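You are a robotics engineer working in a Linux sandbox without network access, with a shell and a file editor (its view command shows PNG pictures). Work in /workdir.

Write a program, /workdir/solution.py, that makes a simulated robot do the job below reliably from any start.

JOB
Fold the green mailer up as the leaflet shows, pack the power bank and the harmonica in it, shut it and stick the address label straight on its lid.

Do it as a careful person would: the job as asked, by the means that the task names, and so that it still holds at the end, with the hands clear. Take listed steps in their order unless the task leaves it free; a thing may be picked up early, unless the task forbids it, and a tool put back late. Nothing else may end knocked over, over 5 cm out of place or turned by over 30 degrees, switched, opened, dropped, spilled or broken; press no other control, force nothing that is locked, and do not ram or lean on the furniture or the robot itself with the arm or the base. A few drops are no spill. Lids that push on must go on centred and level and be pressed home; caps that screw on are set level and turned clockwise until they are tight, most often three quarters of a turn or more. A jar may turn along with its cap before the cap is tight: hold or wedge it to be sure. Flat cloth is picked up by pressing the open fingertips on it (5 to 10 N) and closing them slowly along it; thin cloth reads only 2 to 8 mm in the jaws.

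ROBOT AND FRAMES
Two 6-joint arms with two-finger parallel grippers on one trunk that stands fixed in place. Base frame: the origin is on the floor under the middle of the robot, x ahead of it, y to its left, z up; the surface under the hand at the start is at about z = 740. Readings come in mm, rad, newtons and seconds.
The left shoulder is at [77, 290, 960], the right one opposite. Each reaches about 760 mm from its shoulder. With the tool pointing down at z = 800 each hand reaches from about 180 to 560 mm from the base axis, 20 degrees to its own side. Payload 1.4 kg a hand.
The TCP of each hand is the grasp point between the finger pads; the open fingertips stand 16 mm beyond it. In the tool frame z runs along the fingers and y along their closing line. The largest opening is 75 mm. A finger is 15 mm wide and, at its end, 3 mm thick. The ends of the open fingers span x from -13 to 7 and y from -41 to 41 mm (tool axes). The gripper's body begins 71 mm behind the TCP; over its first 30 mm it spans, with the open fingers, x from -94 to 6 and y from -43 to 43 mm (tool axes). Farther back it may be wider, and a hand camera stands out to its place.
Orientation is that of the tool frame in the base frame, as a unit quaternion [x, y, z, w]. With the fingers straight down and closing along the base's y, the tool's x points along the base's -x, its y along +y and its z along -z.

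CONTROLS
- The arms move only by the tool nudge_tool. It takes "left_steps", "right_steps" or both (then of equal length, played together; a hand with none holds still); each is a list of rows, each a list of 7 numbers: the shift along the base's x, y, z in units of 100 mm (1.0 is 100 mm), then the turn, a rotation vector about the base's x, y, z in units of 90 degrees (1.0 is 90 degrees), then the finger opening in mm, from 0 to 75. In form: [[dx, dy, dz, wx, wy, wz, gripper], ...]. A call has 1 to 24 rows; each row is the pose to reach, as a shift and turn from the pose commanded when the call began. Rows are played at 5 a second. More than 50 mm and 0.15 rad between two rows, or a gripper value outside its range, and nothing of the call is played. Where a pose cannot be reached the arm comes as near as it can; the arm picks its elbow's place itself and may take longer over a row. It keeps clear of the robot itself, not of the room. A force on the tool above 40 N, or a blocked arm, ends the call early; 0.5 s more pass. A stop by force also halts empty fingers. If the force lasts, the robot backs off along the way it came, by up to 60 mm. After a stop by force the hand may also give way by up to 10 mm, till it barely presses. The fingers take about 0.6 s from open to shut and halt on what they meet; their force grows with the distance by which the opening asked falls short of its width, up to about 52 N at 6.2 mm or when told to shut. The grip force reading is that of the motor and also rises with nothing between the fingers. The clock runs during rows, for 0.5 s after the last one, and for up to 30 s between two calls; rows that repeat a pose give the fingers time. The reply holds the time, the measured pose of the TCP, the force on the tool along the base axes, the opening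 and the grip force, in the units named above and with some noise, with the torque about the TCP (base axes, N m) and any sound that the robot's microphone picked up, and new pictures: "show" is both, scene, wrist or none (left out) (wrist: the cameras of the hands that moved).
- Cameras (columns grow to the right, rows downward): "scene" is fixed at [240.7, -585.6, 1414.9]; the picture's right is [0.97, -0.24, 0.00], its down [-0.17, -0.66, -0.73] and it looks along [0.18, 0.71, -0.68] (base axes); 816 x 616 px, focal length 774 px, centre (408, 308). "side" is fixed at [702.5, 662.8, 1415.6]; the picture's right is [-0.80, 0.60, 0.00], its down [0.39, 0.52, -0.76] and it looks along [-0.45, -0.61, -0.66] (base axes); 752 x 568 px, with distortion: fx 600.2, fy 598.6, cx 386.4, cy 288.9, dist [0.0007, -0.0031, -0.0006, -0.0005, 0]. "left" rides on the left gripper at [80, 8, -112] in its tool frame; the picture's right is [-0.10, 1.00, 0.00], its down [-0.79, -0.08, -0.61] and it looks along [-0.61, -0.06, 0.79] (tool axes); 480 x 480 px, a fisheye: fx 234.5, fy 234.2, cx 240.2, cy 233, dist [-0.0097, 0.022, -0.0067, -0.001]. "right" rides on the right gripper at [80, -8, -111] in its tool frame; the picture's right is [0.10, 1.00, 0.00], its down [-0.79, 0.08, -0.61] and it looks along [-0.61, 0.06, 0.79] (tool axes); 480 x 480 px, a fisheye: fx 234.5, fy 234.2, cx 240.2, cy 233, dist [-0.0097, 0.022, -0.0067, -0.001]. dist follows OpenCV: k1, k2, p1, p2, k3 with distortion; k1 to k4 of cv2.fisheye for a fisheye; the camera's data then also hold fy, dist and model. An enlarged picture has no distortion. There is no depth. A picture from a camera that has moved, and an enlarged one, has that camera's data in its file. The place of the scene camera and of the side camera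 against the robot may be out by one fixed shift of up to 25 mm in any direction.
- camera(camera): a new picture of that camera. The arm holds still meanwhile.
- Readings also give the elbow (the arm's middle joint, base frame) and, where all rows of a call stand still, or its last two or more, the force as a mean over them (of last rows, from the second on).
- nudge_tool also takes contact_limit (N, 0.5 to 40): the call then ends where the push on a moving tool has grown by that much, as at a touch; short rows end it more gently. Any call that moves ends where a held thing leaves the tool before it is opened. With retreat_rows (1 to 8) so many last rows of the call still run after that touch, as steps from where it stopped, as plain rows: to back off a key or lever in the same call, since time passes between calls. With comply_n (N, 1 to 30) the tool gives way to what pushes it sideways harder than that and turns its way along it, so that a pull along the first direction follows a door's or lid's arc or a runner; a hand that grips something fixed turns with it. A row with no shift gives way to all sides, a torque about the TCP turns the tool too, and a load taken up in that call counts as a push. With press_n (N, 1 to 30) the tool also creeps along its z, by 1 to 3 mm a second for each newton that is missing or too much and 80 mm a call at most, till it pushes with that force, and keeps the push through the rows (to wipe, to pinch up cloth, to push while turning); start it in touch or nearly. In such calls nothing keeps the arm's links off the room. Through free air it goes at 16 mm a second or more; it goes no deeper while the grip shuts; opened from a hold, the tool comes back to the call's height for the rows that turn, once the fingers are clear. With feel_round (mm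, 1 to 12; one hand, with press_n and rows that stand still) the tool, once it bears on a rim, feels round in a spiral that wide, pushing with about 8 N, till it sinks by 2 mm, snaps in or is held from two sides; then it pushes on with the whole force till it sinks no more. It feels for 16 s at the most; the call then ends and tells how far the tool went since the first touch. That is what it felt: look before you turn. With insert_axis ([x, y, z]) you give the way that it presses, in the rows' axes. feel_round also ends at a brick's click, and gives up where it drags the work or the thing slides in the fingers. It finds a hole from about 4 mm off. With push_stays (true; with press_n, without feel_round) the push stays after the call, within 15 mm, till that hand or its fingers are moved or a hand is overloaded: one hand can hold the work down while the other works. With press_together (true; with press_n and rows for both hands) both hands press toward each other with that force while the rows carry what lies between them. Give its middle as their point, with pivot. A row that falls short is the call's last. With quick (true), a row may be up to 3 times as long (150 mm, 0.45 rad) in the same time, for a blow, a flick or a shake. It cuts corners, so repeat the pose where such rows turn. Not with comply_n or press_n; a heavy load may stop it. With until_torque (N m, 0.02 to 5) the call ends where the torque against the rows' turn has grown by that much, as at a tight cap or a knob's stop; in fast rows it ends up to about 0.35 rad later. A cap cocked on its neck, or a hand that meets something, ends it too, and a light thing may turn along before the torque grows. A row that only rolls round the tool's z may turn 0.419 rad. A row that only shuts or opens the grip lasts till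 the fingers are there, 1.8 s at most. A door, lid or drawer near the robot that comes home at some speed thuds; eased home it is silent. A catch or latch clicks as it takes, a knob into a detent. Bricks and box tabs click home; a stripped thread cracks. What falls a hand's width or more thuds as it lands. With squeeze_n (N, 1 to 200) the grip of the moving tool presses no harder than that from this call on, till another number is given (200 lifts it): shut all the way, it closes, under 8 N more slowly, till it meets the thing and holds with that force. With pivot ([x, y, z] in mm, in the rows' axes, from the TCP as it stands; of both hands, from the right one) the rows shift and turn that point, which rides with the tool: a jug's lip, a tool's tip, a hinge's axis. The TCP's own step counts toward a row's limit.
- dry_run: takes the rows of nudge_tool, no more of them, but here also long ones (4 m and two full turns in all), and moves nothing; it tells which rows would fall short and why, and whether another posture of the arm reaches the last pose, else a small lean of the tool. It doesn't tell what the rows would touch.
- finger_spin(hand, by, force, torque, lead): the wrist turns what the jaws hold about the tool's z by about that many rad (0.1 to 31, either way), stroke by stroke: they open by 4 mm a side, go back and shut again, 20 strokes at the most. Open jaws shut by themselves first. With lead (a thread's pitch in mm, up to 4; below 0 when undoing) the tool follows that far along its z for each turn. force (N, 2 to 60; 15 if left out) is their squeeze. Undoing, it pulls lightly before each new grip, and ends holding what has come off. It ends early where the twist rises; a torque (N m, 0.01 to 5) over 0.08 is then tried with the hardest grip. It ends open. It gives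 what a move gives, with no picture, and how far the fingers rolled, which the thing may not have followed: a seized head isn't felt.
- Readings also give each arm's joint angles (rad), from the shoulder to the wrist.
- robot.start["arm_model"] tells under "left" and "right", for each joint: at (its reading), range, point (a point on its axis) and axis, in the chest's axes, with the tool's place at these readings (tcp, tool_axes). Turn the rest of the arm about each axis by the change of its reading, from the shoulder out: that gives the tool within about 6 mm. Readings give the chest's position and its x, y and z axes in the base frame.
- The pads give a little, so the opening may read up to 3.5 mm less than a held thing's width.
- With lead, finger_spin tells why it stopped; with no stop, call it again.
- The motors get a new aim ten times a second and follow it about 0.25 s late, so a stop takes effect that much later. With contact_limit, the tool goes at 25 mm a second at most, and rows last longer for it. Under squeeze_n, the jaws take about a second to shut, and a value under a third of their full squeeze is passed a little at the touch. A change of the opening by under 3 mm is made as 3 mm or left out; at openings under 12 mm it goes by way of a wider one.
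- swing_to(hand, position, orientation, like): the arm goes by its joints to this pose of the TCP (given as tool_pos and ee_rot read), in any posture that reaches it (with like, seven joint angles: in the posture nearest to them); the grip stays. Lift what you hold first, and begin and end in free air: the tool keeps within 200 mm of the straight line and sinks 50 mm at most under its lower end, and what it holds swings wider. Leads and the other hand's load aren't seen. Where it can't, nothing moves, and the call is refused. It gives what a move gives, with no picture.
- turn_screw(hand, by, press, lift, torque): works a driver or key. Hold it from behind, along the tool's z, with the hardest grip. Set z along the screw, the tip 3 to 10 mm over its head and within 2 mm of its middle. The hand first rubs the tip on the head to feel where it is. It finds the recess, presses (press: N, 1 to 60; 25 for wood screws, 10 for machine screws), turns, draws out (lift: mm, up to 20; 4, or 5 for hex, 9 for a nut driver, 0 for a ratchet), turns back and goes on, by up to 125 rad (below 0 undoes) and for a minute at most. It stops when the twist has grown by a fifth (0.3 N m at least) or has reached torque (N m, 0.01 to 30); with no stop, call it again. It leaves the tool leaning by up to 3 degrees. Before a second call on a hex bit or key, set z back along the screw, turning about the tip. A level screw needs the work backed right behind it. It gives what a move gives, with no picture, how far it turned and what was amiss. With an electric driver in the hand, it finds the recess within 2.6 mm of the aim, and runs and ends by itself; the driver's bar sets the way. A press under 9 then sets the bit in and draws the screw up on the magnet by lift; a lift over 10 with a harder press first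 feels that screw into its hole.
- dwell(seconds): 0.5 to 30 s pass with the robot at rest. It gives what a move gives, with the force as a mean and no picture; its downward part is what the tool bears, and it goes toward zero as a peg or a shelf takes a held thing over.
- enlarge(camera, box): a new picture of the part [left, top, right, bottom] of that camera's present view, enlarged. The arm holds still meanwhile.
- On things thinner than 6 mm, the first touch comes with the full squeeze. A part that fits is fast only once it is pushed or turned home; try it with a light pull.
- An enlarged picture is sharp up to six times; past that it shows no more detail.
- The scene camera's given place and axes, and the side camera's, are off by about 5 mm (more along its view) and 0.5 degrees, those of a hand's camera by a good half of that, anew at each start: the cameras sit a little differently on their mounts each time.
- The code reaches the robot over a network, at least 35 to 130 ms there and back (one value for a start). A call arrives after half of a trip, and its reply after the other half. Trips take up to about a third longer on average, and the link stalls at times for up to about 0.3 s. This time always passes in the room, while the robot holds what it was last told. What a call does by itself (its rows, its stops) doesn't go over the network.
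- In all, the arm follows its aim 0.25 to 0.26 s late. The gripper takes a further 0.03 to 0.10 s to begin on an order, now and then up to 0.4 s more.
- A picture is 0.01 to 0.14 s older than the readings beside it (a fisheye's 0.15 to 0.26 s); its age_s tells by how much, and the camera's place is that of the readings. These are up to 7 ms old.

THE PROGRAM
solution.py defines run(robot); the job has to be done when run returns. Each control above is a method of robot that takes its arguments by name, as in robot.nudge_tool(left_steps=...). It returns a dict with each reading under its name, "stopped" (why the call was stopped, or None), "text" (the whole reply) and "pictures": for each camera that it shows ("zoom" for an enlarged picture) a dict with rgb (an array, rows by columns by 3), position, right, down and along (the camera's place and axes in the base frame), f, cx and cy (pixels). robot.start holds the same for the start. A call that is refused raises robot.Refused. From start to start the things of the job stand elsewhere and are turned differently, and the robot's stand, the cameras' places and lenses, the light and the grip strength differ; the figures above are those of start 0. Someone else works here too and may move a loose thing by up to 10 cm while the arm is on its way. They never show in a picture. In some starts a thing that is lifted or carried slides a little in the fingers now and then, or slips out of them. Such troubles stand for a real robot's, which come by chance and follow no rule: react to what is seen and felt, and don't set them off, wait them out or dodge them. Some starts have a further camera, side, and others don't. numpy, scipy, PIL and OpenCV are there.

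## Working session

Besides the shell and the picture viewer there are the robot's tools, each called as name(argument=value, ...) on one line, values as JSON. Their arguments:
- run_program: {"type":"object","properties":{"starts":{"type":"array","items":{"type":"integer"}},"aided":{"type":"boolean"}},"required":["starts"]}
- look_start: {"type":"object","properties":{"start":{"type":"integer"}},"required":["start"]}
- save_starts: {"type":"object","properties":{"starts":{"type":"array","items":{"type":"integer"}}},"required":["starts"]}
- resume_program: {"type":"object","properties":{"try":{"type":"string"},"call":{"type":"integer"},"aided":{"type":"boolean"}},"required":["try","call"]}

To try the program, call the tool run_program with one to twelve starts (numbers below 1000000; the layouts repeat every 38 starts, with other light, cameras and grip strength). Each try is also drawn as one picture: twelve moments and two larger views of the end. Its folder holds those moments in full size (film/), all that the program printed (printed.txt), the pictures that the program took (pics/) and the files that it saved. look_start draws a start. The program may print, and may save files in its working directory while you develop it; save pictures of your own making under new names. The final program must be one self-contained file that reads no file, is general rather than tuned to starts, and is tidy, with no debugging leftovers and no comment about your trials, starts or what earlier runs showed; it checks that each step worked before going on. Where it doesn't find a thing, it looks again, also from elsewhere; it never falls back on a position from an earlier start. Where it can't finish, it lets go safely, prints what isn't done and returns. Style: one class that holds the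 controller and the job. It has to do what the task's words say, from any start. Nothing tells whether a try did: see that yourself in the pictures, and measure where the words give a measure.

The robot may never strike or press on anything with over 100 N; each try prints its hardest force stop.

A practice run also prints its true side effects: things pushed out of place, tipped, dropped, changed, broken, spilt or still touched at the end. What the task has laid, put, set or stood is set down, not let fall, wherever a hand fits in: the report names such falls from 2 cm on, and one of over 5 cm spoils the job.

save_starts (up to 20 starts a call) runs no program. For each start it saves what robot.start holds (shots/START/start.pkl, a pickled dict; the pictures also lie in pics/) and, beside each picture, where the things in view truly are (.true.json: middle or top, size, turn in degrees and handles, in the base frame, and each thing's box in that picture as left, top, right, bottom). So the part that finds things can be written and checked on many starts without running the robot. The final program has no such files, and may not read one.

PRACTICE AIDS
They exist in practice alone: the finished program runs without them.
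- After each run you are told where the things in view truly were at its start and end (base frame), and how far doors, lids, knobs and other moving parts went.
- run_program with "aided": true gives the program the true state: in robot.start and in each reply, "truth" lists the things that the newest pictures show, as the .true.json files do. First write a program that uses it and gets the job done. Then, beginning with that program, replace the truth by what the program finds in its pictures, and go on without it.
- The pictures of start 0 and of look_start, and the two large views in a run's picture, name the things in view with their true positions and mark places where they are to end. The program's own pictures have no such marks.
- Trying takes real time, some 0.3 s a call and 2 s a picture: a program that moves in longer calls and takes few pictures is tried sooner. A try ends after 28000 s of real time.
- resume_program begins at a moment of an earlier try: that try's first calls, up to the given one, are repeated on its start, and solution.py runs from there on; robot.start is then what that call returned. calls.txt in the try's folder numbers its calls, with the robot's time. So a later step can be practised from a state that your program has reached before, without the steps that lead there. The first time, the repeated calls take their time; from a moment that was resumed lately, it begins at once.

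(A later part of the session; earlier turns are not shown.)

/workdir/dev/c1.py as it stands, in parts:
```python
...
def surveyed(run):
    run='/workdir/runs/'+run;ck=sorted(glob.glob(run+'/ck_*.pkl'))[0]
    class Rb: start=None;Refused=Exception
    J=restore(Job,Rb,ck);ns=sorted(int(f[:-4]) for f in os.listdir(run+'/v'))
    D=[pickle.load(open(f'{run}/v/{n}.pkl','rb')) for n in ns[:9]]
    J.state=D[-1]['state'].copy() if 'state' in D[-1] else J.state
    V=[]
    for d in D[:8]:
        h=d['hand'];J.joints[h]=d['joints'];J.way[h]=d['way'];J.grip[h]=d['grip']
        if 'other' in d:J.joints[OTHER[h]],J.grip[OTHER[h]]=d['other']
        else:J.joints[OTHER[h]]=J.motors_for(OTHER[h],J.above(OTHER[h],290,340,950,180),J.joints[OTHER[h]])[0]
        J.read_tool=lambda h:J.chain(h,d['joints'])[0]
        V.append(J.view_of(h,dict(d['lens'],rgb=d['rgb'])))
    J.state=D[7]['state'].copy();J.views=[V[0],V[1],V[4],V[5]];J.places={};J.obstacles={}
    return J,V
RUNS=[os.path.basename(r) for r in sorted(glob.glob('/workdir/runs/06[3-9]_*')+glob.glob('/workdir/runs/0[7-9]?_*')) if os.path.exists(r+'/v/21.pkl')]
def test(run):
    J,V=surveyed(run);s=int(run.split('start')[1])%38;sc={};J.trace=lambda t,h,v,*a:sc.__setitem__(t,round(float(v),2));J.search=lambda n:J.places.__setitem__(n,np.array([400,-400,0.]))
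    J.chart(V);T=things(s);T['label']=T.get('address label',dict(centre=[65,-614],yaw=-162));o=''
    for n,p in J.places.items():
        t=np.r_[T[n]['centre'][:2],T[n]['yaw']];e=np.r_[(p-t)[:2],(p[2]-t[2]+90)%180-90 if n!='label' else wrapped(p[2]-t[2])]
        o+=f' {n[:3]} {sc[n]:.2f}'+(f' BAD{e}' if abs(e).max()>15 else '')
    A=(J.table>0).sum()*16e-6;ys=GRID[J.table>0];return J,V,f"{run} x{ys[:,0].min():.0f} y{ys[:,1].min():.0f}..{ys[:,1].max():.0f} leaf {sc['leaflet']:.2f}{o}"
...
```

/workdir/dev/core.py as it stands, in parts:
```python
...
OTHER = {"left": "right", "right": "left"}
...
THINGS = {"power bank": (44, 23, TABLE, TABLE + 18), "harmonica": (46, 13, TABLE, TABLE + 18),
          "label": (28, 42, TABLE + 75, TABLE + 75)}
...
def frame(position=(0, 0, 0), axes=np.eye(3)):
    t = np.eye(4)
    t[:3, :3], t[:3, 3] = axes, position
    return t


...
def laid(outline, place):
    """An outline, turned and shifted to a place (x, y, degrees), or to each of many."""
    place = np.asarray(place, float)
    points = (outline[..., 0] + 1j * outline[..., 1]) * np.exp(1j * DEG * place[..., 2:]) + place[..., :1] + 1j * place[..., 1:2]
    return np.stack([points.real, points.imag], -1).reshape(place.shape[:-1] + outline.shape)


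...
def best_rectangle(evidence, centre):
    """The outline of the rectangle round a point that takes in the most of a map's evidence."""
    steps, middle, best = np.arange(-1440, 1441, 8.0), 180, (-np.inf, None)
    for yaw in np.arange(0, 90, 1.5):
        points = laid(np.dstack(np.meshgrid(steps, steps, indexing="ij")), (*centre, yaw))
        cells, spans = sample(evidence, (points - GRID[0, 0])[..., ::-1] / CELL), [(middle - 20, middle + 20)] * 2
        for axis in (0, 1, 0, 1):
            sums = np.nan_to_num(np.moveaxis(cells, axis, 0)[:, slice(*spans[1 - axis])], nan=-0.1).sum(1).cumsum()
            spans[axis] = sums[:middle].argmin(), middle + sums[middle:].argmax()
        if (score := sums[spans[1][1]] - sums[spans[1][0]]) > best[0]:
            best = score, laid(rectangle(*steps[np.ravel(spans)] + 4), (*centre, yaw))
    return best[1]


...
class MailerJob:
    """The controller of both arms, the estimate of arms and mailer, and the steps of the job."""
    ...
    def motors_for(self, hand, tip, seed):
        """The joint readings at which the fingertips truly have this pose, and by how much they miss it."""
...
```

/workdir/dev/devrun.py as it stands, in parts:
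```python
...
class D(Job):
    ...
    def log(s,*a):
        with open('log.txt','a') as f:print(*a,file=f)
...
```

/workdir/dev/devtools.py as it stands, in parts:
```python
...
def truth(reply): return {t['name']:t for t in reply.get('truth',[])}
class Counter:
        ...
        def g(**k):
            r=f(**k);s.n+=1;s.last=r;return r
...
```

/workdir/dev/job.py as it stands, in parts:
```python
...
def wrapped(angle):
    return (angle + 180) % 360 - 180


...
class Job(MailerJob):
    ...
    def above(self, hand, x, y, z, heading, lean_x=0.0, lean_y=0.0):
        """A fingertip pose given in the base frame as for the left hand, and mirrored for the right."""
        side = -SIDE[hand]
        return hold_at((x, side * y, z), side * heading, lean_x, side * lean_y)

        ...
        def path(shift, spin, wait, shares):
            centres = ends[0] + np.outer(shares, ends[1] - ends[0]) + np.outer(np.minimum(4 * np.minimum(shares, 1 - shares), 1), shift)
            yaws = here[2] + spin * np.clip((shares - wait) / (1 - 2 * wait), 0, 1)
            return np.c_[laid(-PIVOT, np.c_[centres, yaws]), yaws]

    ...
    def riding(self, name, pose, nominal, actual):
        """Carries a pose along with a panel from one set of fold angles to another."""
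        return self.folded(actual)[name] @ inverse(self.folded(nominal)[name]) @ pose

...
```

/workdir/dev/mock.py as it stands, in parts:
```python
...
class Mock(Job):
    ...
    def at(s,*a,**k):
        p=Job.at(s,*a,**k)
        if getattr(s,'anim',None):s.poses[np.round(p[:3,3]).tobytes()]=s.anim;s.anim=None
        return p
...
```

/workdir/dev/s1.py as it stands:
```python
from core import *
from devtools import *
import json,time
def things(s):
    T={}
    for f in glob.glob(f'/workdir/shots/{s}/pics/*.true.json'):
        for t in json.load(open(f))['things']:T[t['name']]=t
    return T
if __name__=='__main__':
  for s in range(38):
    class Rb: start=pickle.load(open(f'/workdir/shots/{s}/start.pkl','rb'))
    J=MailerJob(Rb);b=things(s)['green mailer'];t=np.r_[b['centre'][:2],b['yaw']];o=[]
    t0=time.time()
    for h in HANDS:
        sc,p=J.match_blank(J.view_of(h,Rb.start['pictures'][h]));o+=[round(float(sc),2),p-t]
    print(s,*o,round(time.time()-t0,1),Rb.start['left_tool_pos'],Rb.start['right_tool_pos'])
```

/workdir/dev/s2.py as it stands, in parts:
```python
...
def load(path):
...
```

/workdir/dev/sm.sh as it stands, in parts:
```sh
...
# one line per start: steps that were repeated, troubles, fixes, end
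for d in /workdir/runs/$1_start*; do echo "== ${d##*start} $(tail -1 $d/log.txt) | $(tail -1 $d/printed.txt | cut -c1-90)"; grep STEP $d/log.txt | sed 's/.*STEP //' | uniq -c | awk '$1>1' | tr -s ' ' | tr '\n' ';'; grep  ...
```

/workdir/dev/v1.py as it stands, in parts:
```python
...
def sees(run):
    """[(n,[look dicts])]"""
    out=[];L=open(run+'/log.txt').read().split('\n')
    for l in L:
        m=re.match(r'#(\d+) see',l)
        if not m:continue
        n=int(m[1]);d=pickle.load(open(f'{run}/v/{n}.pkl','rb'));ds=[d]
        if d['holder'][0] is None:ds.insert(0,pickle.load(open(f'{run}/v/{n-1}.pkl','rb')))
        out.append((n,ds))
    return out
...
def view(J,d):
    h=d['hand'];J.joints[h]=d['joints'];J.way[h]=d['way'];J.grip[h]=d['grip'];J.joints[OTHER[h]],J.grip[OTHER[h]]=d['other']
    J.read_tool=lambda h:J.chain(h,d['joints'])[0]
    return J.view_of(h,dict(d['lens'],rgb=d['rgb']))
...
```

```bash
cd /workdir/dev; export OMP_NUM_THREADS=1 OPENBLAS_NUM_THREADS=1; sed -i 's/for yaw in np.arange(0, 90, 1.5):/for yaw in range(90):/' core.py; cat > c5.py <<'E'
from c1 import *
import re,importlib,core_v9
from v1 import view
def f(run):
    J,V=surveyed(run);R='/workdir/runs/'+run;L=open(R+'/log.txt').read().split('\n');out=[];n=0;ns=sorted(int(f[:-4]) for f in os.listdir(R+'/v'))
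    for l in L:
        m=re.match(r'#(\d+)',l)
        if m:n=int(m[1])
        m=re.match(r'  sight (power bank|harmonica|label)',l)
        if m and n in ns:
            d=pickle.load(open(f'{R}/v/{n}.pkl','rb'));name=m[1];t=truth(d).get(name.replace('label','address label'))
            if not t:continue
            t=np.r_[t['centre'][:2],t['yaw']];p=d['places'][name].copy()
            if np.linalg.norm((p-t)[:2])>30:continue
            d.setdefault('other',(J.motors_for(OTHER[d['hand']],J.above(OTHER[d['hand']],290,340,950,180),J.joints[OTHER[d['hand']]])[0],75))
            J.state=d['state'];J.table_colour=d['colour'];v=view(J,d);r=[]
            for fn in (core_v9.MailerJob.fit_thing,MailerJob.fit_thing):
                q=fn(J,name,v,p);r.append(np.full(3,np.nan) if q is None else np.r_[laid((q-t)[:2],(0,0,-t[2])),wrapped(2*(q[2]-t[2]))/2])
            out.append((run,n,name,*r))
    return out
from multiprocessing import Pool
with Pool(2) as p:A=sum(p.map(f,RUNS),[])
for name in THINGS:
    B=[a for a in A if a[2]==name]
    for k in(3,4):
        E=np.array([a[k] for a in B]);print(name,len(B),'none',np.isnan(E[:,0]).sum(),'rms',np.sqrt(np.nanmean(E**2,0)),'max',np.nanmax(abs(E),0))
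for a in A:
    if not (abs(a[4])<[6,4,3]).all():print(*a)
E
python c5.py; grep -n -m12 "harmonica\|TROUBLE\|stroke\|route" ../runs/064_start60/log.txt | cut -c1-170
```

```text
power bank 74 none 2 rms [5.3 3.2 0.4] max [18.1 12.7  1.1]
power bank 74 none 2 rms [5.2 3.2 0.4] max [18.2 12.6  1.1]
harmonica 63 none 3 rms [4.4 3.3 0.6] max [8.2 7.8 1.3]
harmonica 63 none 4 rms [4.2 3.3 0.6] max [8.0 7.6 1.5]
label 10 none 0 rms [4.1 3.2 0.7] max [6.8 6.2 2.0]
label 10 none 0 rms [4.1 3.2 0.7] max [6.8 6.2 2.0]
063_start13 24 power bank [-0.7  4.7  0.0] [-0.6  4.7  0.0]
063_start13 26 power bank [-0.1  4.0 -0.1] [-0.1  4.0 -0.1]
063_start26 26 power bank [ 6.9 -3.8 -0.1] [ 7.0 -3.7 -0.1]
063_start26 35 power bank [ 2.9 -6.1 -0.4] [ 3.0 -6.0 -0.3]
063_start26 38 harmonica [-1.3  4.7  0.2] [-1.4  4.6  0.2]
063_start26 41 harmonica [-3.3  6.0  0.3] [-3.4  5.9  0.3]
063_start26 50 harmonica [-0.3  7.8 -0.8] [-0.2  7.6 -0.9]
063_start31 49 harmonica [-6.9 -4.9  0.2] [-6.8 -4.9  0.2]
063_start33 38 harmonica [5.5 5.3 0.9] [5.5 5.0 1.2]
063_start33 43 harmonica [ 4.7  4.9 -0.2] [ 4.6  4.8 -0.3]
063_start33 52 harmonica [7.5 3.2 1.0] [7.1 3.1 0.4]
063_start33 535 power bank [-8.4 -5.7  0.4] [-8.3 -5.6  0.5]
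063_start33 538 power bank [-6.9 -6.2  0.6] [-6.8 -6.2  0.6]
063_start33 558 harmonica [ 7.2 -0.1  0.5] [ 6.7 -0.3  0.7]
063_start33 739 label [ 3.5 -4.3 -0.5] [ 3.5 -4.4 -0.4]
063_start33 741 label [ 6.8  0.6 -2.0] [ 6.8  0.6 -2.0]
063_start37 49 harmonica [2.5 4.8 0.2] [2.5 4.7 0.4]
063_start37 536 power bank [-6.6 -1.3 -0.5] [-6.5 -1.3 -0.5]
063_start37 558 harmonica [-5.4  4.6 -1.0] [-5.4  4.7 -1.1]
063_start37 704 label [ 6.2 -0.0  0.3] [ 6.2 -0.1  0.3]
063_start37 706 label [4.5 6.2 0.5] [4.4 6.2 0.5]
063_start4 28 power bank [-3.1 -5.5 -0.5] [-3.1 -5.5 -0.5]
063_start4 37 power bank [-2.4 -5.5 -0.0] [-2.4 -5.4 -0.0]
063_start4 40 harmonica [-4.1  5.0 -0.2] [-4.0  4.9 -0.1]
063_start4 47 harmonica [-2.2  5.7  0.1] [-2.0  5.5  0.1]
063_start4 59 harmonica [ 2.3  6.5 -0.2] [ 2.3  6.2 -0.3]
063_start4 569 power bank [-12.2  -5.4   0.2] [-12.1  -5.4   0.3]
063_start4 574 power bank [-10.4  -5.8   0.4] [-10.3  -5.7   0.4]
063_start4 593 harmonica [7.7 6.1 0.1] [ 7.7  5.8 -0.0]
063_start4 595 harmonica [ 5.1  5.6 -0.6] [ 4.6  5.4 -0.6]
063_start9 24 power bank [1.4 4.0 0.3] [1.4 4.0 0.3]
063_start9 29 power bank [3.3 4.2 0.4] [3.4 4.2 0.4]
064_start40 117 power bank [ 0.2 -4.5 -1.0] [ 0.2 -4.5 -1.0]
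064_start45 35 power bank [-7.1  3.1  0.1] [-7.1  3.2  0.2]
064_start47 24 power bank [11.7 -0.1  0.3] [11.7 -0.1  0.3]
064_start47 26 power bank [8.0 1.3 0.2] [7.9 1.3 0.2]
064_start47 518 power bank [8.0 2.4 0.2] [7.9 2.3 0.2]
064_start47 530 power bank [nan nan nan] [nan nan nan]
064_start47 533 power bank [ 6.7  1.9 -0.3] [ 6.6  1.8 -0.3]
064_start47 536 power bank [ 6.9  2.9 -0.3] [ 6.9  2.8 -0.3]
064_start47 556 harmonica [-8.2 -2.9 -0.4] [-8.0 -3.0 -0.2]
064_start47 560 harmonica [-6.5 -3.4 -1.1] [-6.0 -3.4 -0.7]
064_start69 38 harmonica [-6.6  2.8  0.1] [-6.8  2.7  0.3]
064_start69 41 harmonica [-7.6  2.2  0.1] [-7.5  2.1 -0.1]
064_start69 50 harmonica [-8.2  4.5 -0.3] [-7.6  4.8 -0.6]
064_start69 511 power bank [8.0 2.7 0.0] [8.0 2.8 0.1]
064_start69 513 power bank [7.5 2.4 0.1] [7.6 2.4 0.1]
064_start69 530 harmonica [nan nan nan] [nan nan nan]
064_start69 537 harmonica [nan nan nan] [nan nan nan]
064_start69 555 harmonica [-5.1  5.2 -0.5] [-5.2  5.1 -0.4]
064_start69 557 harmonica [nan nan nan] [nan nan nan]
064_start69 564 harmonica [-7.1  2.3 -0.7] [nan nan nan]
064_start69 566 harmonica [-6.9  2.8 -1.0] [-6.9  2.7 -0.3]
064_start72 30 power bank [  2.5 -12.7   0.5] [  2.5 -12.6   0.5]
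064_start72 32 power bank [nan nan nan] [nan nan nan]
064_start72 37 power bank [-18.1   3.4   0.2] [-18.2   3.4   0.3]
064_start72 46 power bank [-10.6   3.3   0.2] [-10.6   3.3   0.2]
064_start72 63 harmonica [ 6.2 -2.4 -0.6] [ 6.3 -2.6 -0.6]
064_start72 603 harmonica [ 7.0  3.1 -0.1] [ 7.1  2.9 -0.1]
064_start72 767 label [ 4.8 -5.0 -0.7] [ 4.8 -5.0 -0.7]
11:#22 t46 harmonica 0.76 [396.0 372.0 138.0]
13:#22 t46 route (0, 0) -5.5 0 0.23
26:#49 t107 harmonica 0.46 [-0.5 -0.6 -0.7 -0.4  0.3  0.1  0.3  0.1]
27:  sight harmonica 2.5 [-1.1  3.2 -0.1]
28:#52 t110 harmonica 0.32 [-1.1 -1.0 -1.2 -0.8 -0.2 -0.3 -0.3 -0.3]
29:  sight harmonica 0.5 [-1.5  3.2 -0.2]
31:#55 t115 aside harmonica [404.0 448.0  45.0]
33:#61 t126 harmonica 0.35 [ 0.1  0.0 -0.1  0.2  0.3  0.4  0.2  0.4]
34:  sight harmonica 1.7 [1.6 2.4 0.1]
35:#62 t129 stroke [345.0  10.0 -90.0] [-150  -45] [150  45] 0.0
40:#82 t166 route (30, 0) -0.17 0 0.27
41:#82 t166 stroke [345.0  10.0 -90.0] [-150  -45] [150  45] 0.0
```

```bash
cd /workdir; grep -v "^#[0-9]* t[0-9]* \(power bank\|harmonica\) " runs/064_start60/log.txt | sed -n 9,75p | cut -c1-150
```

```text
#22 t46 label 0.82 [ 524.0 -356.0  -75.0]
#22 t46 plan left [400.0  30.0 -90.0] [345.0  10.0 -90.0] [395.0  10.0 -90.0] [395.0   0.0 -93.0] [390.0   0.0 -90.0] [np.float64(0.10953760954814952)
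#22 t46 route (0, 0) -5.5 0 0.23
#22 t46 draw in power bank 105
  sight power bank 4.6 [-0.3  0.6  0.9]
  sight power bank 2.3 [ 1.6  0.4 -0.4]
  sight power bank 0.7 [ 1.1 -0.1 -0.3]
#39 gripped 45.4 err [0.2 1.9 1.5] {}
#39 t85 aside power bank [532.0 416.0  90.0]
#43 laid 45.4 err [ 1.2 -7.3 -1.2] {}
  sight power bank 6.4 [1.9 3.0 0.0]
  sight harmonica 2.5 [-1.1  3.2 -0.1]
  sight harmonica 0.5 [-1.5  3.2 -0.2]
#55 gripped 27.4 err [2.1 9.1 4.9] {}
#55 t115 aside harmonica [404.0 448.0  45.0]
#58 laid 27.4 err [-0.5 -4.3  1.5] {}
  sight harmonica 1.7 [1.6 2.4 0.1]
#62 t129 stroke [345.0  10.0 -90.0] [-150  -45] [150  45] 0.0
#74 slid err [-5.2 11.6 -1.1] {} box(-26, -62, -6, 0)
  blank True err [-0.1  0.3 -0.2]
  blank True err [ 0.1  0.6 -0.1]
#80 t159 blank [368.1   2.6 -89.8]
#82 t166 route (30, 0) -0.17 0 0.27
#82 t166 stroke [345.0  10.0 -90.0] [-150  -45] [150  45] 0.0
#91 slid err [-0.3 11.2 -0.6] {} box(-4, -19, -5, 0)
  blank True err [ 0.3 -0.1  0.1]
  blank True err [0.1 0.1 0.0]
#97 t194 blank [346.1   7.1 -95.2]
#99 t201 route (60, 0) 5.23 0 0.48
#99 t201 stroke [345.0  10.0 -90.0] [-150  -45] [150  45] 0.0
#110 slid err [ 2.6 10.6 -0.5] {} box(-2, -3, -3, 0)
  blank True err [-0.7  0.5  0.1]
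  blank True err [-0.9  0.5 -0.0]
#116 t233 blank [341.1   9.5 -98.1]
#118 t240 route (60, 0) 8.08 0 0.55
#118 t240 stroke [345.0  10.0 -90.0] [-150  -45] [150  45] 0.0
#129 slid err [ 1.7  6.6 -0.6] {} box(0, 2, 3, 0)
  blank True err [0.1 0.1 0.3]
  blank True err [-0.7 -0.0  0.1]
#135 t272 blank [342.3   9.0 -95.5]
#137 t279 route (60, 0) 5.51 0 0.5
#137 t279 stroke [345.0  10.0 -90.0] [-150  -45] [150  45] 0.0
#145 slid err [ 0.9  5.9 -0.3] {} box(0, -3, -1, 0)
  blank True err [-0.6  0.7  0.2]
  blank True err [-0.7  0.7  0.2]
#151 t308 blank [337.3   9.7 -97.0]
#153 t315 route (60, 0) 7.04 0 0.55
#153 t315 stroke [345.0  10.0 -90.0] [-150  -45] [150  45] 0.0
#166 slid err [ 0.4 10.8 -0.5] {} box(3, -5, -1, 0)
  blank True err [-1.7 -0.3 -0.3]
  blank True err [-1.0  0.4 -0.3]
#172 t349 blank [331.0   7.4 -98.6]
#174 t356 route (60, 0) 8.56 0 0.62
#174 t356 stroke [345.0  10.0 -90.0] [-150  -45] [150  45] 0.0
#182 slid err [ 1.7  9.7 -0.6] {} box(0, -4, -1, 0)
  blank True err [-0.1  0.1  0.1]
  blank True err [-0.3  0.2  0.0]
#188 t385 blank [325.7   8.2 -99.7]
#190 t392 route (60, 0) 9.69 0 0.69
#190 t392 stroke [345.0  10.0 -90.0] [-150  -45] [150  45] 0.0
#204 slid err [ 1.1 10.2 -0.7] {} box(1, 4, 0, 0)
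  blank True err [-1.1  0.1  0.1]
  blank True err [-1.1  0.3  0.1]
#210 t428 blank [328.9   7.3 -99.6]
#212 t435 TROUBLE the flat mailer does not slide into place
  blank True err [-1.4  0.4  0.1]
  blank True err [-1.7  0.8  0.1]
```

```bash
cd /workdir; for s in 51 45; do echo == $s; grep "see\|STEP\|TROUBLE\|NOTE\|tipped\|turned\|taken\|swept" runs/064_start$s/log.txt | sed 's/ t[0-9]* STEP//; s/\[np.*//' | sed -n 6,37p | cut -c1-175; done
```

```text
== 51
#195 swept 2.86 -4.82 err [ 5.6 -4.1 -8.8] {Lwing:64,back:84,Lbackear:20,lid:6} box(0, -1, -4, 0)
#199 see [ 322.1 -100.6  -83.7] moved [ 3.8 -1.4 -3.2] {front:2,back:26,tuck:-2,Rbackear:2,Router:1,Lfrontear:-2,Lbackear:20,Louter:2,Ltop:-2,Lwing:21} 0.97 [100] ERR [ 5.1 -1
#199 raise the back wall
#207 swept 2.49 1.16 err [ 4.8  1.9 -8.1] {Lwing:58,Lbackear:20,lid:5} box(-2, -5, 0, 0)
#211 see [ 320.3 -100.7  -83.6] moved [-1.8 -0.1  0.0] {front:2,back:41,lid:2,Rbackear:2,Router:1,Lbackear:19,Louter:2,Ltop:-2,Lwing:24} 0.97 [113] ERR [ 3.3 -1.7  0.2] 
#211 raise the front wall
#217 see [ 319.9 -100.2  -83.8] moved [-0.5  0.5 -0.1] {back:41,Lbackear:19,Ltop:-2,Lwing:29} 0.97 [126, 163] ERR [ 2.9 -1.2  0.1] 
#222 tipped err [ 1.7 -3.3  0.1] {Lwing:32,back:39,Lbackear:20,front:40} box(-1, 12, 0, 39)
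#227 t446 NOTE ['stopped in row 3 (right hand): the held thing left the tool; the commanded pose is now the measured one']
#228 taken 4.8 err [-2.5 10.4  9.5] {Lwing:32,front:15,back:41,Lbackear:20} box(-2, 13, 0, 41)
#232 turned [ 64.8 -37.2  28.9] err [-1.2  8.2 -1.6] {front:112,back:38} box(-1, 10, -1, 0)
#240 see [390.8 -21.3 -84.1] moved [ 0.8 -1.3 -0.1] {front:58,back:39,Rfrontear:-3,Rbackear:2,Router:1,Lfrontear:-2,Lbackear:19,Linner:2,Lwing:33} 0.96 [129, 140] ERR [ 3.8 -0
#240 crease the front wall
#245 see [389.7 -19.4 -84.0] moved [-1.1  1.8  0.0] {front:58,back:37,Rfrontear:-4,Lfrontear:-2,Lbackear:19,Linner:2,Lwing:33} 0.96 [113] ERR [2.7 1.6 0.0] 
#257 swept [ 64.9 -22.5  21.9] err [ 2.9 -7.9 -0.9] {Rfrontear:-51,back:37,front:153,Lbackear:20,Lfrontear:-51} box(1, -3, 0, 0)
#261 see [390.9 -20.2 -84.0] moved [ 1.2 -0.8  0.0] {back:37,lid:2,Rfrontear:-35,Rtop:2,Lfrontear:-34,Lbackear:19,Linner:2,Lwing:33} 0.97 [143] ERR [3.9 0.8 0.0] 
#261 crease the back wall
#267 see [390.8 -21.2 -84.1] moved [-0.1 -1.0 -0.1] {back:37,lid:1,Rfrontear:-33,Rbackear:2,Rtop:2,Rinner:2,Lfrontear:-32,Lbackear:19,Ltop:-2,Linner:4,Lwing:33} 0.97 [157, 179
#273 see [391.2 -19.6 -84.0] moved [0.3 1.6 0.1] {back:36,lid:3,Rfrontear:-36,Rtop:2,Rinner:1,Lfrontear:-32,Lbackear:19,Ltop:-2,Linner:4,Lwing:33} 0.98 [177] ERR [ 4.2  1.4 -0
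#287 swept 2.2 0.18 err [12.8  4.4 -1.8] {Lbackear:19,Lfrontear:-34} box(2, -38, -9, 0)
#291 see [368.7 -26.5 -97.2] moved [-22.5  -6.9 -13.2] {front:82,back:61,Rfrontear:-34,Rbackear:5,Router:-2,Rtop:5,Rinner:3,Rwing:2,Lfrontear:-32,Lbackear:-24,Ltop:-2,Linner:4
#291 crease the back wall
#303 swept 4.32 1.0 err [ 9.4  4.0 -0.7] {Lbackear:18,Lfrontear:-34} box(4, -44, -4, 0)
#307 see [ 336.0  -29.6 -105.5] moved [-32.7  -3.2  -8.2] {front:75,back:66,tuck:2,Rfrontear:-30,Rbackear:6,Router:-2,Rtop:3,Rinner:4,Lfrontear:-32,Lbackear:-24,Ltop:-2,Linner
#307 crease the back wall
#318 swept 3.11 -0.4 err [ 7.8  1.2 -1.0] {Lbackear:17,Lfrontear:-34} box(1, -45, -5, 0)
#321 t637 NOTE ["right hand out of reach, approached as far as the arm can: row 6 (row 6: the arm would meet the robot's body; short by 13.0 mm and"]
#322 see [ 299.3  -26.0 -113.0] moved [-36.7   3.6  -7.6] {back:61,Rfrontear:-32,Rbackear:3,Rtop:4,Rinner:4,Rwing:6,Lfrontear:-32,Lbackear:-24,Ltop:-2,Linner:4,Lwing:33} 0.94 
== 45
#179 swept 2.65 -4.91 err [ 7.1 -4.3 -9.1] {Lwing:62,Lbackear:20,lid:6} box(1, 2, -2, 0)
#183 see [357.0  -8.5 -91.2] moved [ 2.7 -0.4 -2.0] {back:38,Lbackear:19,Ltop:-1,Lwing:18} 0.97 [108] ERR [1.0 0.5 0.3] 
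#183 raise the front wall
#189 see [356.5  -8.0 -91.3] moved [-0.5  0.5 -0.1] {back:38,Rwing:-2,Lbackear:19,Linner:2,Lwing:24} 0.97 [116, 125] ERR [0.5 1.0 0.1] TRUE{'left wing': 32}
#196 tipped err [ 3.2 -2.4  2.4] {Lwing:32,back:36,Lbackear:20,front:39} box(1, 12, -1, 36)
#200 taken 3.3 err [-0.3  4.1  2.6] {Lwing:32,front:20,back:32,Lbackear:20} box(1, 10, -1, 33)
#204 turned [ 63.9 -37.7  30.1] err [-2.1  7.7 -0.4] {front:112,back:35} box(-2, 12, -1, 0)
#212 see [401.4  -2.7 -89.9] moved [ 1.4 -2.7  0.1] {front:57,back:34,Rfrontear:-2,Lbackear:20,Linner:4,Lwing:30} 0.97 [108, 122] ERR [2.4 0.3 0.1] 
#212 crease the front wall
#218 see [401.6  -1.9 -90.0] moved [ 0.2  0.8 -0.2] {front:57,back:33,Rfrontear:-2,Lbackear:20,Linner:4,Lwing:30} 0.96 [81] ERR [ 2.6  1.1 -0.2] 
#231 swept [ 63.3 -21.2  19.9] err [ 1.3 -6.6 -2.9] {Rfrontear:-68,front:158,back:34,Lbackear:20,Lfrontear:-68} box(1, -3, 0, 0)
#235 see [401.8  -1.4 -89.8] moved [0.1 0.5 0.3] {back:33,lid:2,tuck:-1,Rfrontear:-40,Lfrontear:-34,Lbackear:20,Linner:4,Lwing:30} 0.96 [130] ERR [ 1.8  1.6 -0.3] 
#235 crease the back wall
#241 see [401.3  -2.4 -89.7] moved [-0.5 -1.1  0.1] {back:33,Rfrontear:-35,Router:-2,Rtop:2,Rinner:2,Lfrontear:-39,Lbackear:19,Louter:-2,Linner:4,Lwing:33} 0.97 [150, 135] ERR
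#247 see [401.1  -1.6 -89.8] moved [-0.2  0.9 -0.1] {back:32,lid:2,Rfrontear:-40,Router:-2,Rinner:2,Rwing:-2,Lfrontear:-39,Lbackear:19,Louter:-2,Linner:4,Lwing:33} 0.97 [134] 
#260 swept 3.01 1.29 err [14.1  3.2 -0.0] {Rwing:2,Lbackear:19,Lfrontear:-39,lid:2} box(2, -36, -9, 0)
#264 see [ 378.1   -8.9 -104.2] moved [-23.0  -7.3 -14.4] {front:80,back:58,Rfrontear:-37,Rbackear:2,Rtop:5,Rinner:3,Lfrontear:-39,Lbackear:-24,Louter:-2,Linner:4,Lwing:33} 0.
#264 crease the back wall
#279 swept 9.75 4.22 err [-1.2  9.7  0.3] {Rbackear:-4,back:138,Lbackear:-4,Lfrontear:-39,Lwing:32} box(0, -20, 3, 0)
#283 see [ 351.2   -1.2 -103.2] moved [-26.9   7.7   1.0] {back:79,lid:2,tuck:1,Rfrontear:-40,Rbackear:-3,Router:-2,Rtop:2,Rwing:3,Lfrontear:-39,Lbackear:-24,Louter:-2,Linner:
#283 turn the right back ear in
#289 see [ 351.2   -1.7 -103.2] moved [ 0.0 -0.5  0.1] {back:79,lid:2,Rfrontear:-40,Rbackear:-2,Router:-3,Rtop:3,Rinner:1,Rwing:3,Lfrontear:-39,Louter:-2,Linner:4,Lwing:30} 0.
#293 taken 2.4 err [-0.7 -0.2 -0.4] {Lfrontear:-39,Lbackear:2,back:79,Lwing:32,Rfrontear:-38}
#296 see [ 353.6   -1.5 -103.4] moved [ 2.5  0.2 -0.3] {back:78,tuck:3,Rfrontear:-41,Rbackear:-3,Router:-2,Rtop:3,Rwing:5,Lfrontear:-39,Louter:-2,Linner:4,Lwing:30} 0.97 [134]
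#309 swept 0.52 -0.1 err [-2.3 -0.7  0.7] {Rbackear:164,Lfrontear:-39,back:70,Rwing:2,Rfrontear:-38} box(2, -1, 0, 0)
#313 see [ 354.2   -1.6 -103.6] moved [ 0.5 -0.1 -0.2] {back:72,tuck:3,Rfrontear:-40,Rtop:3,Rwing:7,Lfrontear:-39,Louter:-2,Linner:4,Lwing:30} 0.97 [130] ERR [ 2.2  1.4 -0.2] 
#313 turn the right front ear in
#328 swept 1.05 1.51 err [-3.1  2.7  2.8] {Rfrontear:161,Lfrontear:-39,back:70,Lbackear:2} box(2, -2, 1, 0)
#332 see [ 354.8   -2.0 -103.4] moved [ 0.6 -0.4  0.2] {back:72,lid:-2,tuck:4,Rtop:2,Rinner:-2,Rwing:6,Lfrontear:-39,Louter:-2,Linner:4,Lwing:30} 0.97 [121] ERR [2.8 1.0 0.1] 
#332 turn the left back ear in
#339 see [ 353.4   -2.0 -103.3] moved [-1.4 -0.0  0.1] {back:70,tuck:2,Rtop:3,Rinner:-1,Rwing:3,Lfrontear:-40,Louter:-2,Linner:4,Lwing:30} 0.97 [126, 141] ERR [1.4 1.0 0.0] 
#343 taken 2.6 err [-1.8  0.7  0.9] {back:70,Lfrontear:-39} box(2, 2, 0, 0)
```

```bash
cd /workdir; cat dev/mock.py dev/m2.py; for r in runs/063_* runs/064_*; do echo -n "${r:5:12} "; awk '/STEP/{on=($0~/crease the back/)} on&&/swept/{match($0,/box\([^)]*\)/);printf "%s %s; ",$3,substr($0,RSTART,RLENGTH)}' $r/log.txt; echo; done; python - <<'E'
import pickle,numpy as np
s=pickle.load(open('/workdir/shots/0/start.pkl','rb'))
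for h in('left','right'):print(np.round(np.degrees(s['arm_model'][h]['range'])).tolist())
E
```

```text
import sys,pickle,inspect
sys.path.insert(0,'/workdir/dev')
from job import *
from devtools import *
class Mock(Job):
    def __init__(s,x=420,y=0,yaw=-90,quiet=False):
        class Rb: start=pickle.load(open('/workdir/shots/29/start.pkl','rb'))
        Job.__init__(s,Rb);s.prepare();s.state[BOX_AT]=[x,y,yaw];s.q={};s.quiet=quiet;s.seen={}
        s.poses={}
        for h in HANDS:
            s.goal[h]=s.at(h,(235,-40,140),-80,15,-15);s.joints[h]=s.motors_for(h,s.goal[h],s.joints[h])[0];s.grip[h]=0
    def tip(s,h):return s.goal.get(h,np.eye(4))
    def folded(s,angles):
        s.anim=dict(angles);return Job.folded(s,angles)
    def at(s,*a,**k):
        p=Job.at(s,*a,**k)
        if getattr(s,'anim',None):s.poses[np.round(p[:3,3]).tobytes()]=s.anim;s.anim=None
        return p
    def settle(s,*a):pass
    def lift(s,hand,edge,y,radius,attitude,angle,radial=6.):
        r=Job.lift(s,hand,edge,y,radius,attitude,angle,radial);return angle
    def dwell(s,*a):pass
    def play(s,tracks,free=True,rest=1,**o):
        st=[f for f in inspect.stack(0)[1:12] if f.filename.endswith('job.py')]
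        tag='/'.join(f'{f.function}:{f.lineno}' for f in [f for f in st[::-1] if f.function not in('run','attempt','fold_walls','fold_sides','close_lid','pack_things','label_lid','find_room','steady','stick_label')][:1])
        worst={}
        def rec(k,v,info):
            if v<worst.get(k,(1e9,))[0]:worst[k]=(v,info)
        for k in range(len(list(tracks.values())[0])):
            for h,tr in tracks.items():
                pose,op,push=tr[k]
                p2=s.leaned_clear(h,pose,op);rec('leaned',5-np.linalg.norm(turn_of(p2[:3,:3]@pose[:3,:3].T))/DEG,(h[0],np.round(s.local(h,pose[:3,3])).tolist()));q,miss=s.motors_for(h,p2,s.joints[h]);s.joints[h]=q;s.goal[h]=pose;s.grip[h]=op
                lim=s.model[h]['range'];m=np.minimum(q-lim[:,0],lim[:,1]-q)/DEG
                here=np.round(s.local(h,pose[:3,3])).astype(int).tolist()
                rec('reach',-miss+1 if miss>1 else 99,(h[0],here));rec('J%d'%(m.argmin()+1),m.min(),(h[0],here))
                if push is not None:
                    t,p,a=s.chain(h,q);aim=q+np.cross(a,apply(t,TIP)-p)@push/STIFFNESS
                    rec('offset',100-np.linalg.norm(s.chain(h,aim)[0][:3,3]-t[:3,3]),(h[0],here))
                    m=np.minimum(aim-lim[:,0],lim[:,1]-aim)/DEG;rec('J%d'%(m.argmin()+1),m.min(),(h[0],here))
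            fr=Job.folded(s,s.poses.get(np.round(pose[:3,3]).tobytes(),{}))
            B={h:s.arm_balls(h,s.joints[h],s.grip[h]) for h in HANDS}
            for h in HANDS:
                b=B[h];d=apply(inverse(s.goal[h]),b[:,:3]);far=d[:,2]<-22;b=b[far];d=d[far]
                for n in NAMES:
                    g=panel_gaps(fr,n,b);i=g.argmin();rec(h[0]+':'+n,g[i],(np.round(d[i]).astype(int).tolist(),here))
                rec(h[0]+':table',(b[:,2]-b[:,3]).min()-TABLE,here)
                l=apply(inverse(s.box()),b[:,:3]);rec(h[0]+':feeder',(np.hypot(np.maximum(262-abs(l[:,0]),0),np.maximum(l[:,2]-78,0))-b[:,3]).min(),here)
                near=b[b[:,2]-b[:,3]<905];rec(h[0]+':platform',(near[:,0]-near[:,3]).min()-160 if len(near) else 99,here)
            a,b=B['left'],B['right'];g=np.linalg.norm(a[:,None,:3]-b[None,:,:3],axis=2)-a[:,None,3]-b[None,:,3]
            rec('arms',g.min()-20,here)
        for k,(v,info) in worst.items():
            key=(tag.split(':')[0],k)
            if v<-3 and not k.endswith('feeder') and v<s.seen.get(key,99)-2:s.seen[key]=v;print(' ',tag,k,round(v),str(info).replace(' ',''))
        return True
# whole flow in the mock, on a real survey
from s2 import *
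import sys,inspect,mock
class M(Job):
    play=mock.Mock.play;folded=mock.Mock.folded;at=mock.Mock.at;tip=mock.Mock.tip
    def settle(s,*a):pass
    def see(s):[s.ready(h) for h in HANDS if h!=s.holder[0]]
    def lift(s,*a):Job.lift(s,*a);return a[5]
    def take(s,*a):Job.take(s,*a);return True
    def holds(s,*a):return True
    def look(s,h):return 0
    def find_blank(s,v):return True
    def absorb(s,*a):return 99
    def sight(s,*a):return 0
    def follow(s,h):pass
    def trace(s,t,h,*a):
        s.clicks=2
        if t in('STEP','TROUBLE'):print(t,*a) if t!='STEP' else 0;s.seen={k:v for k,v in s.seen.items()}
s=int(sys.argv[1]);J=load(f'/workdir/runs/062_start{s}/ck_survey.pkl');V=J.views;J.prepare();J.obstacles={};J.views=[v for v in V if v['fitted']];J.chart(V)
J.__class__=M;J.reply={"left_opening":3,"right_opening":3,"left_grip_force":0,"right_grip_force":0,"t":0};J.seen={};J.poses={};J.survey=lambda:0
class R:
    def dwell(s,**k):pass
J.robot=R();J.run()
063_start0 12.0 ; 
063_start13 
063_start2 
063_start22 
063_start26 
063_start31 
063_start33 12.0 box(1, -11, -3, 0); 
063_start37 12.0 ; 
063_start4 12.0 ; 
063_start9 
064_start40 
064_start45 3.01 box(2, -36, -9, 0); 9.75 box(0, -20, 3, 0); 
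064_start47 12.0 box(3, -4, -1, 0); 
064_start51 2.2 box(2, -38, -9, 0); 4.32 box(4, -44, -4, 0); 3.11 box(1, -45, -5, 0); 
064_start53 
064_start60 
064_start63 
064_start64 0.0 ; 12.0 ; 
064_start69 12.0 box(1, -5, 0, 0); 
064_start72 12.0 box(3, -4, -1, 0); 
[[-148.0, 173.0], [-88.0, 118.0], [0.0, 0.0], [2.0, 175.0], [-88.0, 88.0], [2.0, 178.0], [-118.0, 118.0]]
[[-148.0, 173.0], [-88.0, 118.0], [0.0, 0.0], [2.0, 175.0], [-88.0, 88.0], [2.0, 178.0], [-118.0, 118.0]]
```

```bash
cd /workdir; for s in 51 64 47; do echo == $s; awk '/STEP/{on=($0~/crease the back/);n+=on} on&&n==1&&!/see/' runs/064_start$s/log.txt | sed 's/[LR]frontear:-[0-9]*,*//g' | cut -c1-130 | head -14; done; grep -A1 "^#2[0-9]* see" runs/064_start64/log.txt | grep -o "^#[0-9]* see \[[^]]*\]" | tail -5
```

```text
== 51
#261 t518 STEP crease the back wall
     42.46 1.36 1.5 err [-0.1 -3.3 -4.8] {Rwing:3,Louter:3,Lbackear:20,back:50} box(0, -4, 0, 5)
     63.07 -1.6 1.74 err [-0.8 -5.1 -6.3] {Rwing:6,Louter:4,Lbackear:20,lid:2,back:65} box(0, -4, 0, 6)
     79.56 -2.37 1.46 err [ 0.3 -4.0 -7.9] {Linner:2,Rwing:9,Ltop:2,Louter:4,Lbackear:20,lid:4,Lwing:32,back:77} box(0, -4, 0, 7)
     96.05 6.27 1.03 err [ 2.7  7.0 -7.4] {Linner:2,Rwing:8,Ltop:2,Louter:3,Lbackear:20,lid:4,Lwing:32} box(1, -8, -1, 7)
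     96.05 -0.39 2.16 err [ 2.6  0.3 -7.5] {Rwing:4,Lbackear:19,lid:4,Lwing:32} box(2, -8, -1, 0)
     112.54 -0.19 2.09 err [ 0.6 -0.4  0.5] {Linner:2,Ltop:2,Louter:-5,Lbackear:19,lid:5,back:108} box(2, -8, -1, 1)
     129.02 11.4 2.05 err [-3.9  6.4 10.9] {Ltop:2,Louter:-3,back:105,lid:2,Lbackear:19,} box(2, -14, -3, 1)
     129.02 -6.8 4.11 err [ 1.2 -4.1 -6.1] {Louter:-3,back:104,Lbackear:19,} box(3, -26, -6, 1)
     145.51 -6.43 2.88 err [ 5.7  0.1 -8.5] {Lbackear:19,} box(2, -38, -9, 0)
     162.0 2.63 1.72 err [11.3  5.1  0.6] {Lbackear:19,} box(2, -38, -9, 0)
     162.0 0.18 2.2 err [12.8  4.4 -1.8] {Lbackear:19,} box(2, -38, -9, 0)
#287 swept 2.2 0.18 err [12.8  4.4 -1.8] {Lbackear:19,} box(2, -38, -9, 0)
== 64
#247 t457 STEP crease the back wall
     40.45 -6.83 1.5 err [-3.0 -2.3  6.9] {Lbackear:16,back:38,Lwing:24}
     61.4 1.04 0.27 err [ 0.2 -1.8 -5.1] {Lbackear:16,back:38}
     78.17 -2.69 0.46 err [ 0.4 -4.4 -6.7] {Lbackear:16,back:38}
     94.94 0.18 0.0 err [ 0.4  0.5 -5.3] {Lbackear:16,back:38}
     111.7 -3.63 0.03 err [ 0.9 -2.4 -4.2] {Lbackear:16,back:38,lid:2}
     128.47 -2.99 0.0 err [ 0.6 -2.1 -2.2] {back:38,Lbackear:16,}
     145.23 -0.26 0.0 err [-0.8 -0.0 -0.3] {back:38,Lbackear:16,}
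     162.0 -1.2 0.0 err [-0.8 -0.4 -1.2] {back:38,Lbackear:16,}
#269 swept 0.0 -1.2 err [-0.8 -0.4 -1.2] {back:38,Lbackear:16,}
== 47
#232 t441 STEP crease the back wall
     40.92 1.25 1.5 err [-1.6 -3.5 -4.5] {Rwing:3,Louter:4,Lbackear:18,back:47} box(2, -4, 0, 6)
     61.8 -3.06 1.73 err [-1.2 -6.0 -4.4] {Rwing:6,Ltop:2,Louter:4,Lbackear:18,lid:2,back:63} box(2, -4, 0, 7)
     78.5 -0.78 1.17 err [-0.3 -2.3 -6.7] {Linner:2,Rwing:9,Ltop:2,Louter:4,Lbackear:18,lid:3,Lwing:22,back:74} box(1, -4, 0, 8)
     95.2 -1.27 1.03 err [ 1.4 -1.0 -3.8] {Rwing:4,Lbackear:17,lid:5,Lwing:22} box(3, -4, -1, 0)
     111.9 6.05 0.81 err [-0.4  4.9  4.3] {Ltop:2,Louter:-4,Lbackear:17,lid:5,back:107,Lwing:22} box(3, -4, -1, 1)
     111.9 1.05 1.89 err [-0.4  0.5  1.6] {Linner:2,Ltop:2,Louter:-5,Lbackear:17,lid:5,back:110} box(3, -4, -1, 1)
     128.6 4.47 2.08 err [-1.7  2.3  4.6] {Ltop:2,Louter:-4,Lbackear:7,back:123,lid:2,} box(3, -4, -1, 1)
     145.3 6.65 2.89 err [-0.5  1.4  7.5] {Louter:-2,Lbackear:2,back:135,lid:2,} box(3, -4, -1, 0)
     145.3 4.62 4.08 err [-0.7 -0.0  6.1] {Rbackear:-2,back:137,lid:2,} box(3, -4, -1, 0)
     162.0 15.7 4.91 err [-2.9  2.9 15.9] {Rbackear:-7,back:140,Lbackear:-7,lid:2,Lwing:22} box(3, -4, -1, 0)
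     162.0 11.45 7.74 err [-3.7  0.0 12.5] {Rbackear:-11,back:143,Lbackear:-12,lid:2,Lwing:22} box(3, -4, -1, 0)
     162.0 8.98 9.8 err [-3.5 -2.1 10.8] {Rbackear:-17,back:145,Lbackear:-18,lid:2,Lwing:22} box(3, -4, -1, 0)
     162.0 5.94 11.42 err [-3.2 -4.9  8.7] {Rbackear:-22,back:147,Lbackear:-22,lid:2,} box(3, -4, -1, 0)
#247 see [399.1 140.4 -85.8]
#253 see [399.5 140.0 -86.0]
#258 see [398.9 139.8 -85.9]
#273 see [398.2 139.5 -85.9]
#295 see [396.6 139.0 -86.0]
```

```bash
cd /workdir/dev; export OMP_NUM_THREADS=1 OPENBLAS_NUM_THREADS=1; cat > /tmp/t.py <<'E'
import sys;sys.path.insert(0,'/workdir/dev')
from mock import *
for box in((400,0,-90),(414,148,-85),(367,-6,-103),(400,-140,-90),(420,0,-80)):
  for back,wing in((70,33),(80,20),(88,33)):
    J=Mock(*box);J.state[FOLD_AT['back']]=back;hand='left';name='left wing';o=[]
    for lean in(15,30,45,60,75):
        def pose(a):return J.riding(name,J.at(hand,(121,58.9,126),0,lean,0),{"back":90,"lid":0,name:0},{name:a})
        r=[]
        for p in(frame(UP*30)@pose(wing)@frame([0,0,-45]),pose(wing),pose(-18)):
            q,m=J.motors_for(hand,p,J.joints[hand]);lim=J.model[hand]['range'];g=np.minimum(q-lim[:,0],lim[:,1]-q)/DEG;r.append((round(g.min()-max(m-1,0)),g.argmin()+1))
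        o.append(f'{lean}:'+' '.join(f'{a}(J{b})' for a,b in r))
    print(box,back,wing,' | '.join(o))
E
python /tmp/t.py
```

```text
(400, 0, -90) 70 33 15:-5(J4) 0(J4) -6(J4) | 30:3(J4) 19(J4) -5(J4) | 45:30(J4) 45(J4) -5(J4) | 60:44(J5) 46(J5) -5(J4) | 75:35(J5) 39(J5) -6(J4)
(400, 0, -90) 80 20 15:1(J4) 13(J4) 1(J4) | 30:17(J4) 33(J4) 1(J4) | 45:36(J4) 49(J5) 1(J4) | 60:34(J5) 37(J5) -1(J4) | 75:21(J5) 26(J5) -3(J4)
(400, 0, -90) 88 33 15:19(J4) 34(J4) 16(J4) | 30:41(J4) 55(J4) 15(J4) | 45:58(J5) 57(J3) 11(J4) | 60:43(J3) 43(J3) 2(J4) | 75:28(J3) 31(J3) -1(J4)
(414, 148, -85) 70 33 15:-4(J4) 2(J4) -5(J4) | 30:2(J4) 16(J4) -7(J4) | 45:17(J4) 34(J4) -9(J4) | 60:35(J4) 39(J5) -11(J4) | 75:25(J5) 27(J5) -13(J4)
(414, 148, -85) 80 20 15:2(J4) 15(J4) 2(J4) | 30:9(J4) 26(J4) 0(J4) | 45:18(J4) 36(J4) -3(J4) | 60:24(J4) 31(J5) -6(J4) | 75:17(J5) 17(J5) -10(J4)
(414, 148, -85) 88 33 15:20(J4) 35(J4) 17(J4) | 30:34(J4) 50(J4) 8(J4) | 45:47(J4) 51(J5) 1(J4) | 60:33(J5) 36(J5) -4(J4) | 75:18(J5) 23(J5) -9(J4)
(367, -6, -103) 70 33 15:-7(J4) -2(J4) -7(J4) | 30:1(J4) 10(J4) -8(J4) | 45:18(J4) 34(J4) -9(J4) | 60:40(J5) 41(J5) -10(J4) | 75:28(J5) 31(J5) -11(J4)
(367, -6, -103) 80 20 15:0(J4) 8(J4) 0(J4) | 30:7(J4) 24(J4) -1(J4) | 45:22(J4) 39(J4) -3(J4) | 60:31(J5) 33(J5) -6(J4) | 75:17(J5) 19(J5) -8(J4)
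(367, -6, -103) 88 33 15:16(J4) 32(J4) 11(J4) | 30:35(J4) 50(J4) 5(J4) | 45:52(J5) 54(J5) 1(J4) | 60:38(J5) 41(J5) -2(J4) | 75:24(J5) 30(J5) -6(J4)
(400, -140, -90) 70 33 15:-15(J4) -10(J4) -4(J4) | 30:-2(J3) 4(J4) -2(J4) | 45:35(J4) 48(J4) 1(J4) | 60:54(J5) 56(J5) -6(J4) | 75:52(J5) 55(J5) 4(J5)
(400, -140, -90) 80 20 15:-4(J4) -1(J4) -4(J4) | 30:13(J4) 29(J4) -10(J4) | 45:46(J4) 56(J5) 0(J4) | 60:45(J5) 48(J5) 2(J4) | 75:38(J5) 42(J5) 2(J4)
(400, -140, -90) 88 33 15:3(J4) 20(J4) 2(J4) | 30:40(J4) 52(J4) 9(J4) | 45:69(J4) 72(J5) 20(J4) | 60:51(J3) 55(J3) 27(J4) | 75:35(J3) 35(J4) 12(J5)
(420, 0, -80) 70 33 15:-3(J4) 2(J4) -4(J4) | 30:11(J4) 28(J4) -2(J4) | 45:40(J4) 54(J4) -1(J4) | 60:49(J5) 51(J5) -1(J4) | 75:43(J5) 46(J3) -2(J4)
(420, 0, -80) 80 20 15:3(J4) 18(J4) 2(J4) | 30:25(J4) 40(J4) 6(J4) | 45:46(J4) 53(J5) 7(J4) | 60:39(J5) 42(J5) 3(J4) | 75:28(J5) 34(J5) 1(J4)
(420, 0, -80) 88 33 15:22(J4) 36(J4) 20(J4) | 30:45(J4) 59(J4) 24(J4) | 45:55(J3) 53(J3) 25(J4) | 60:36(J3) 37(J3) 21(J6) | 75:21(J3) 26(J3) 3(J6)
```

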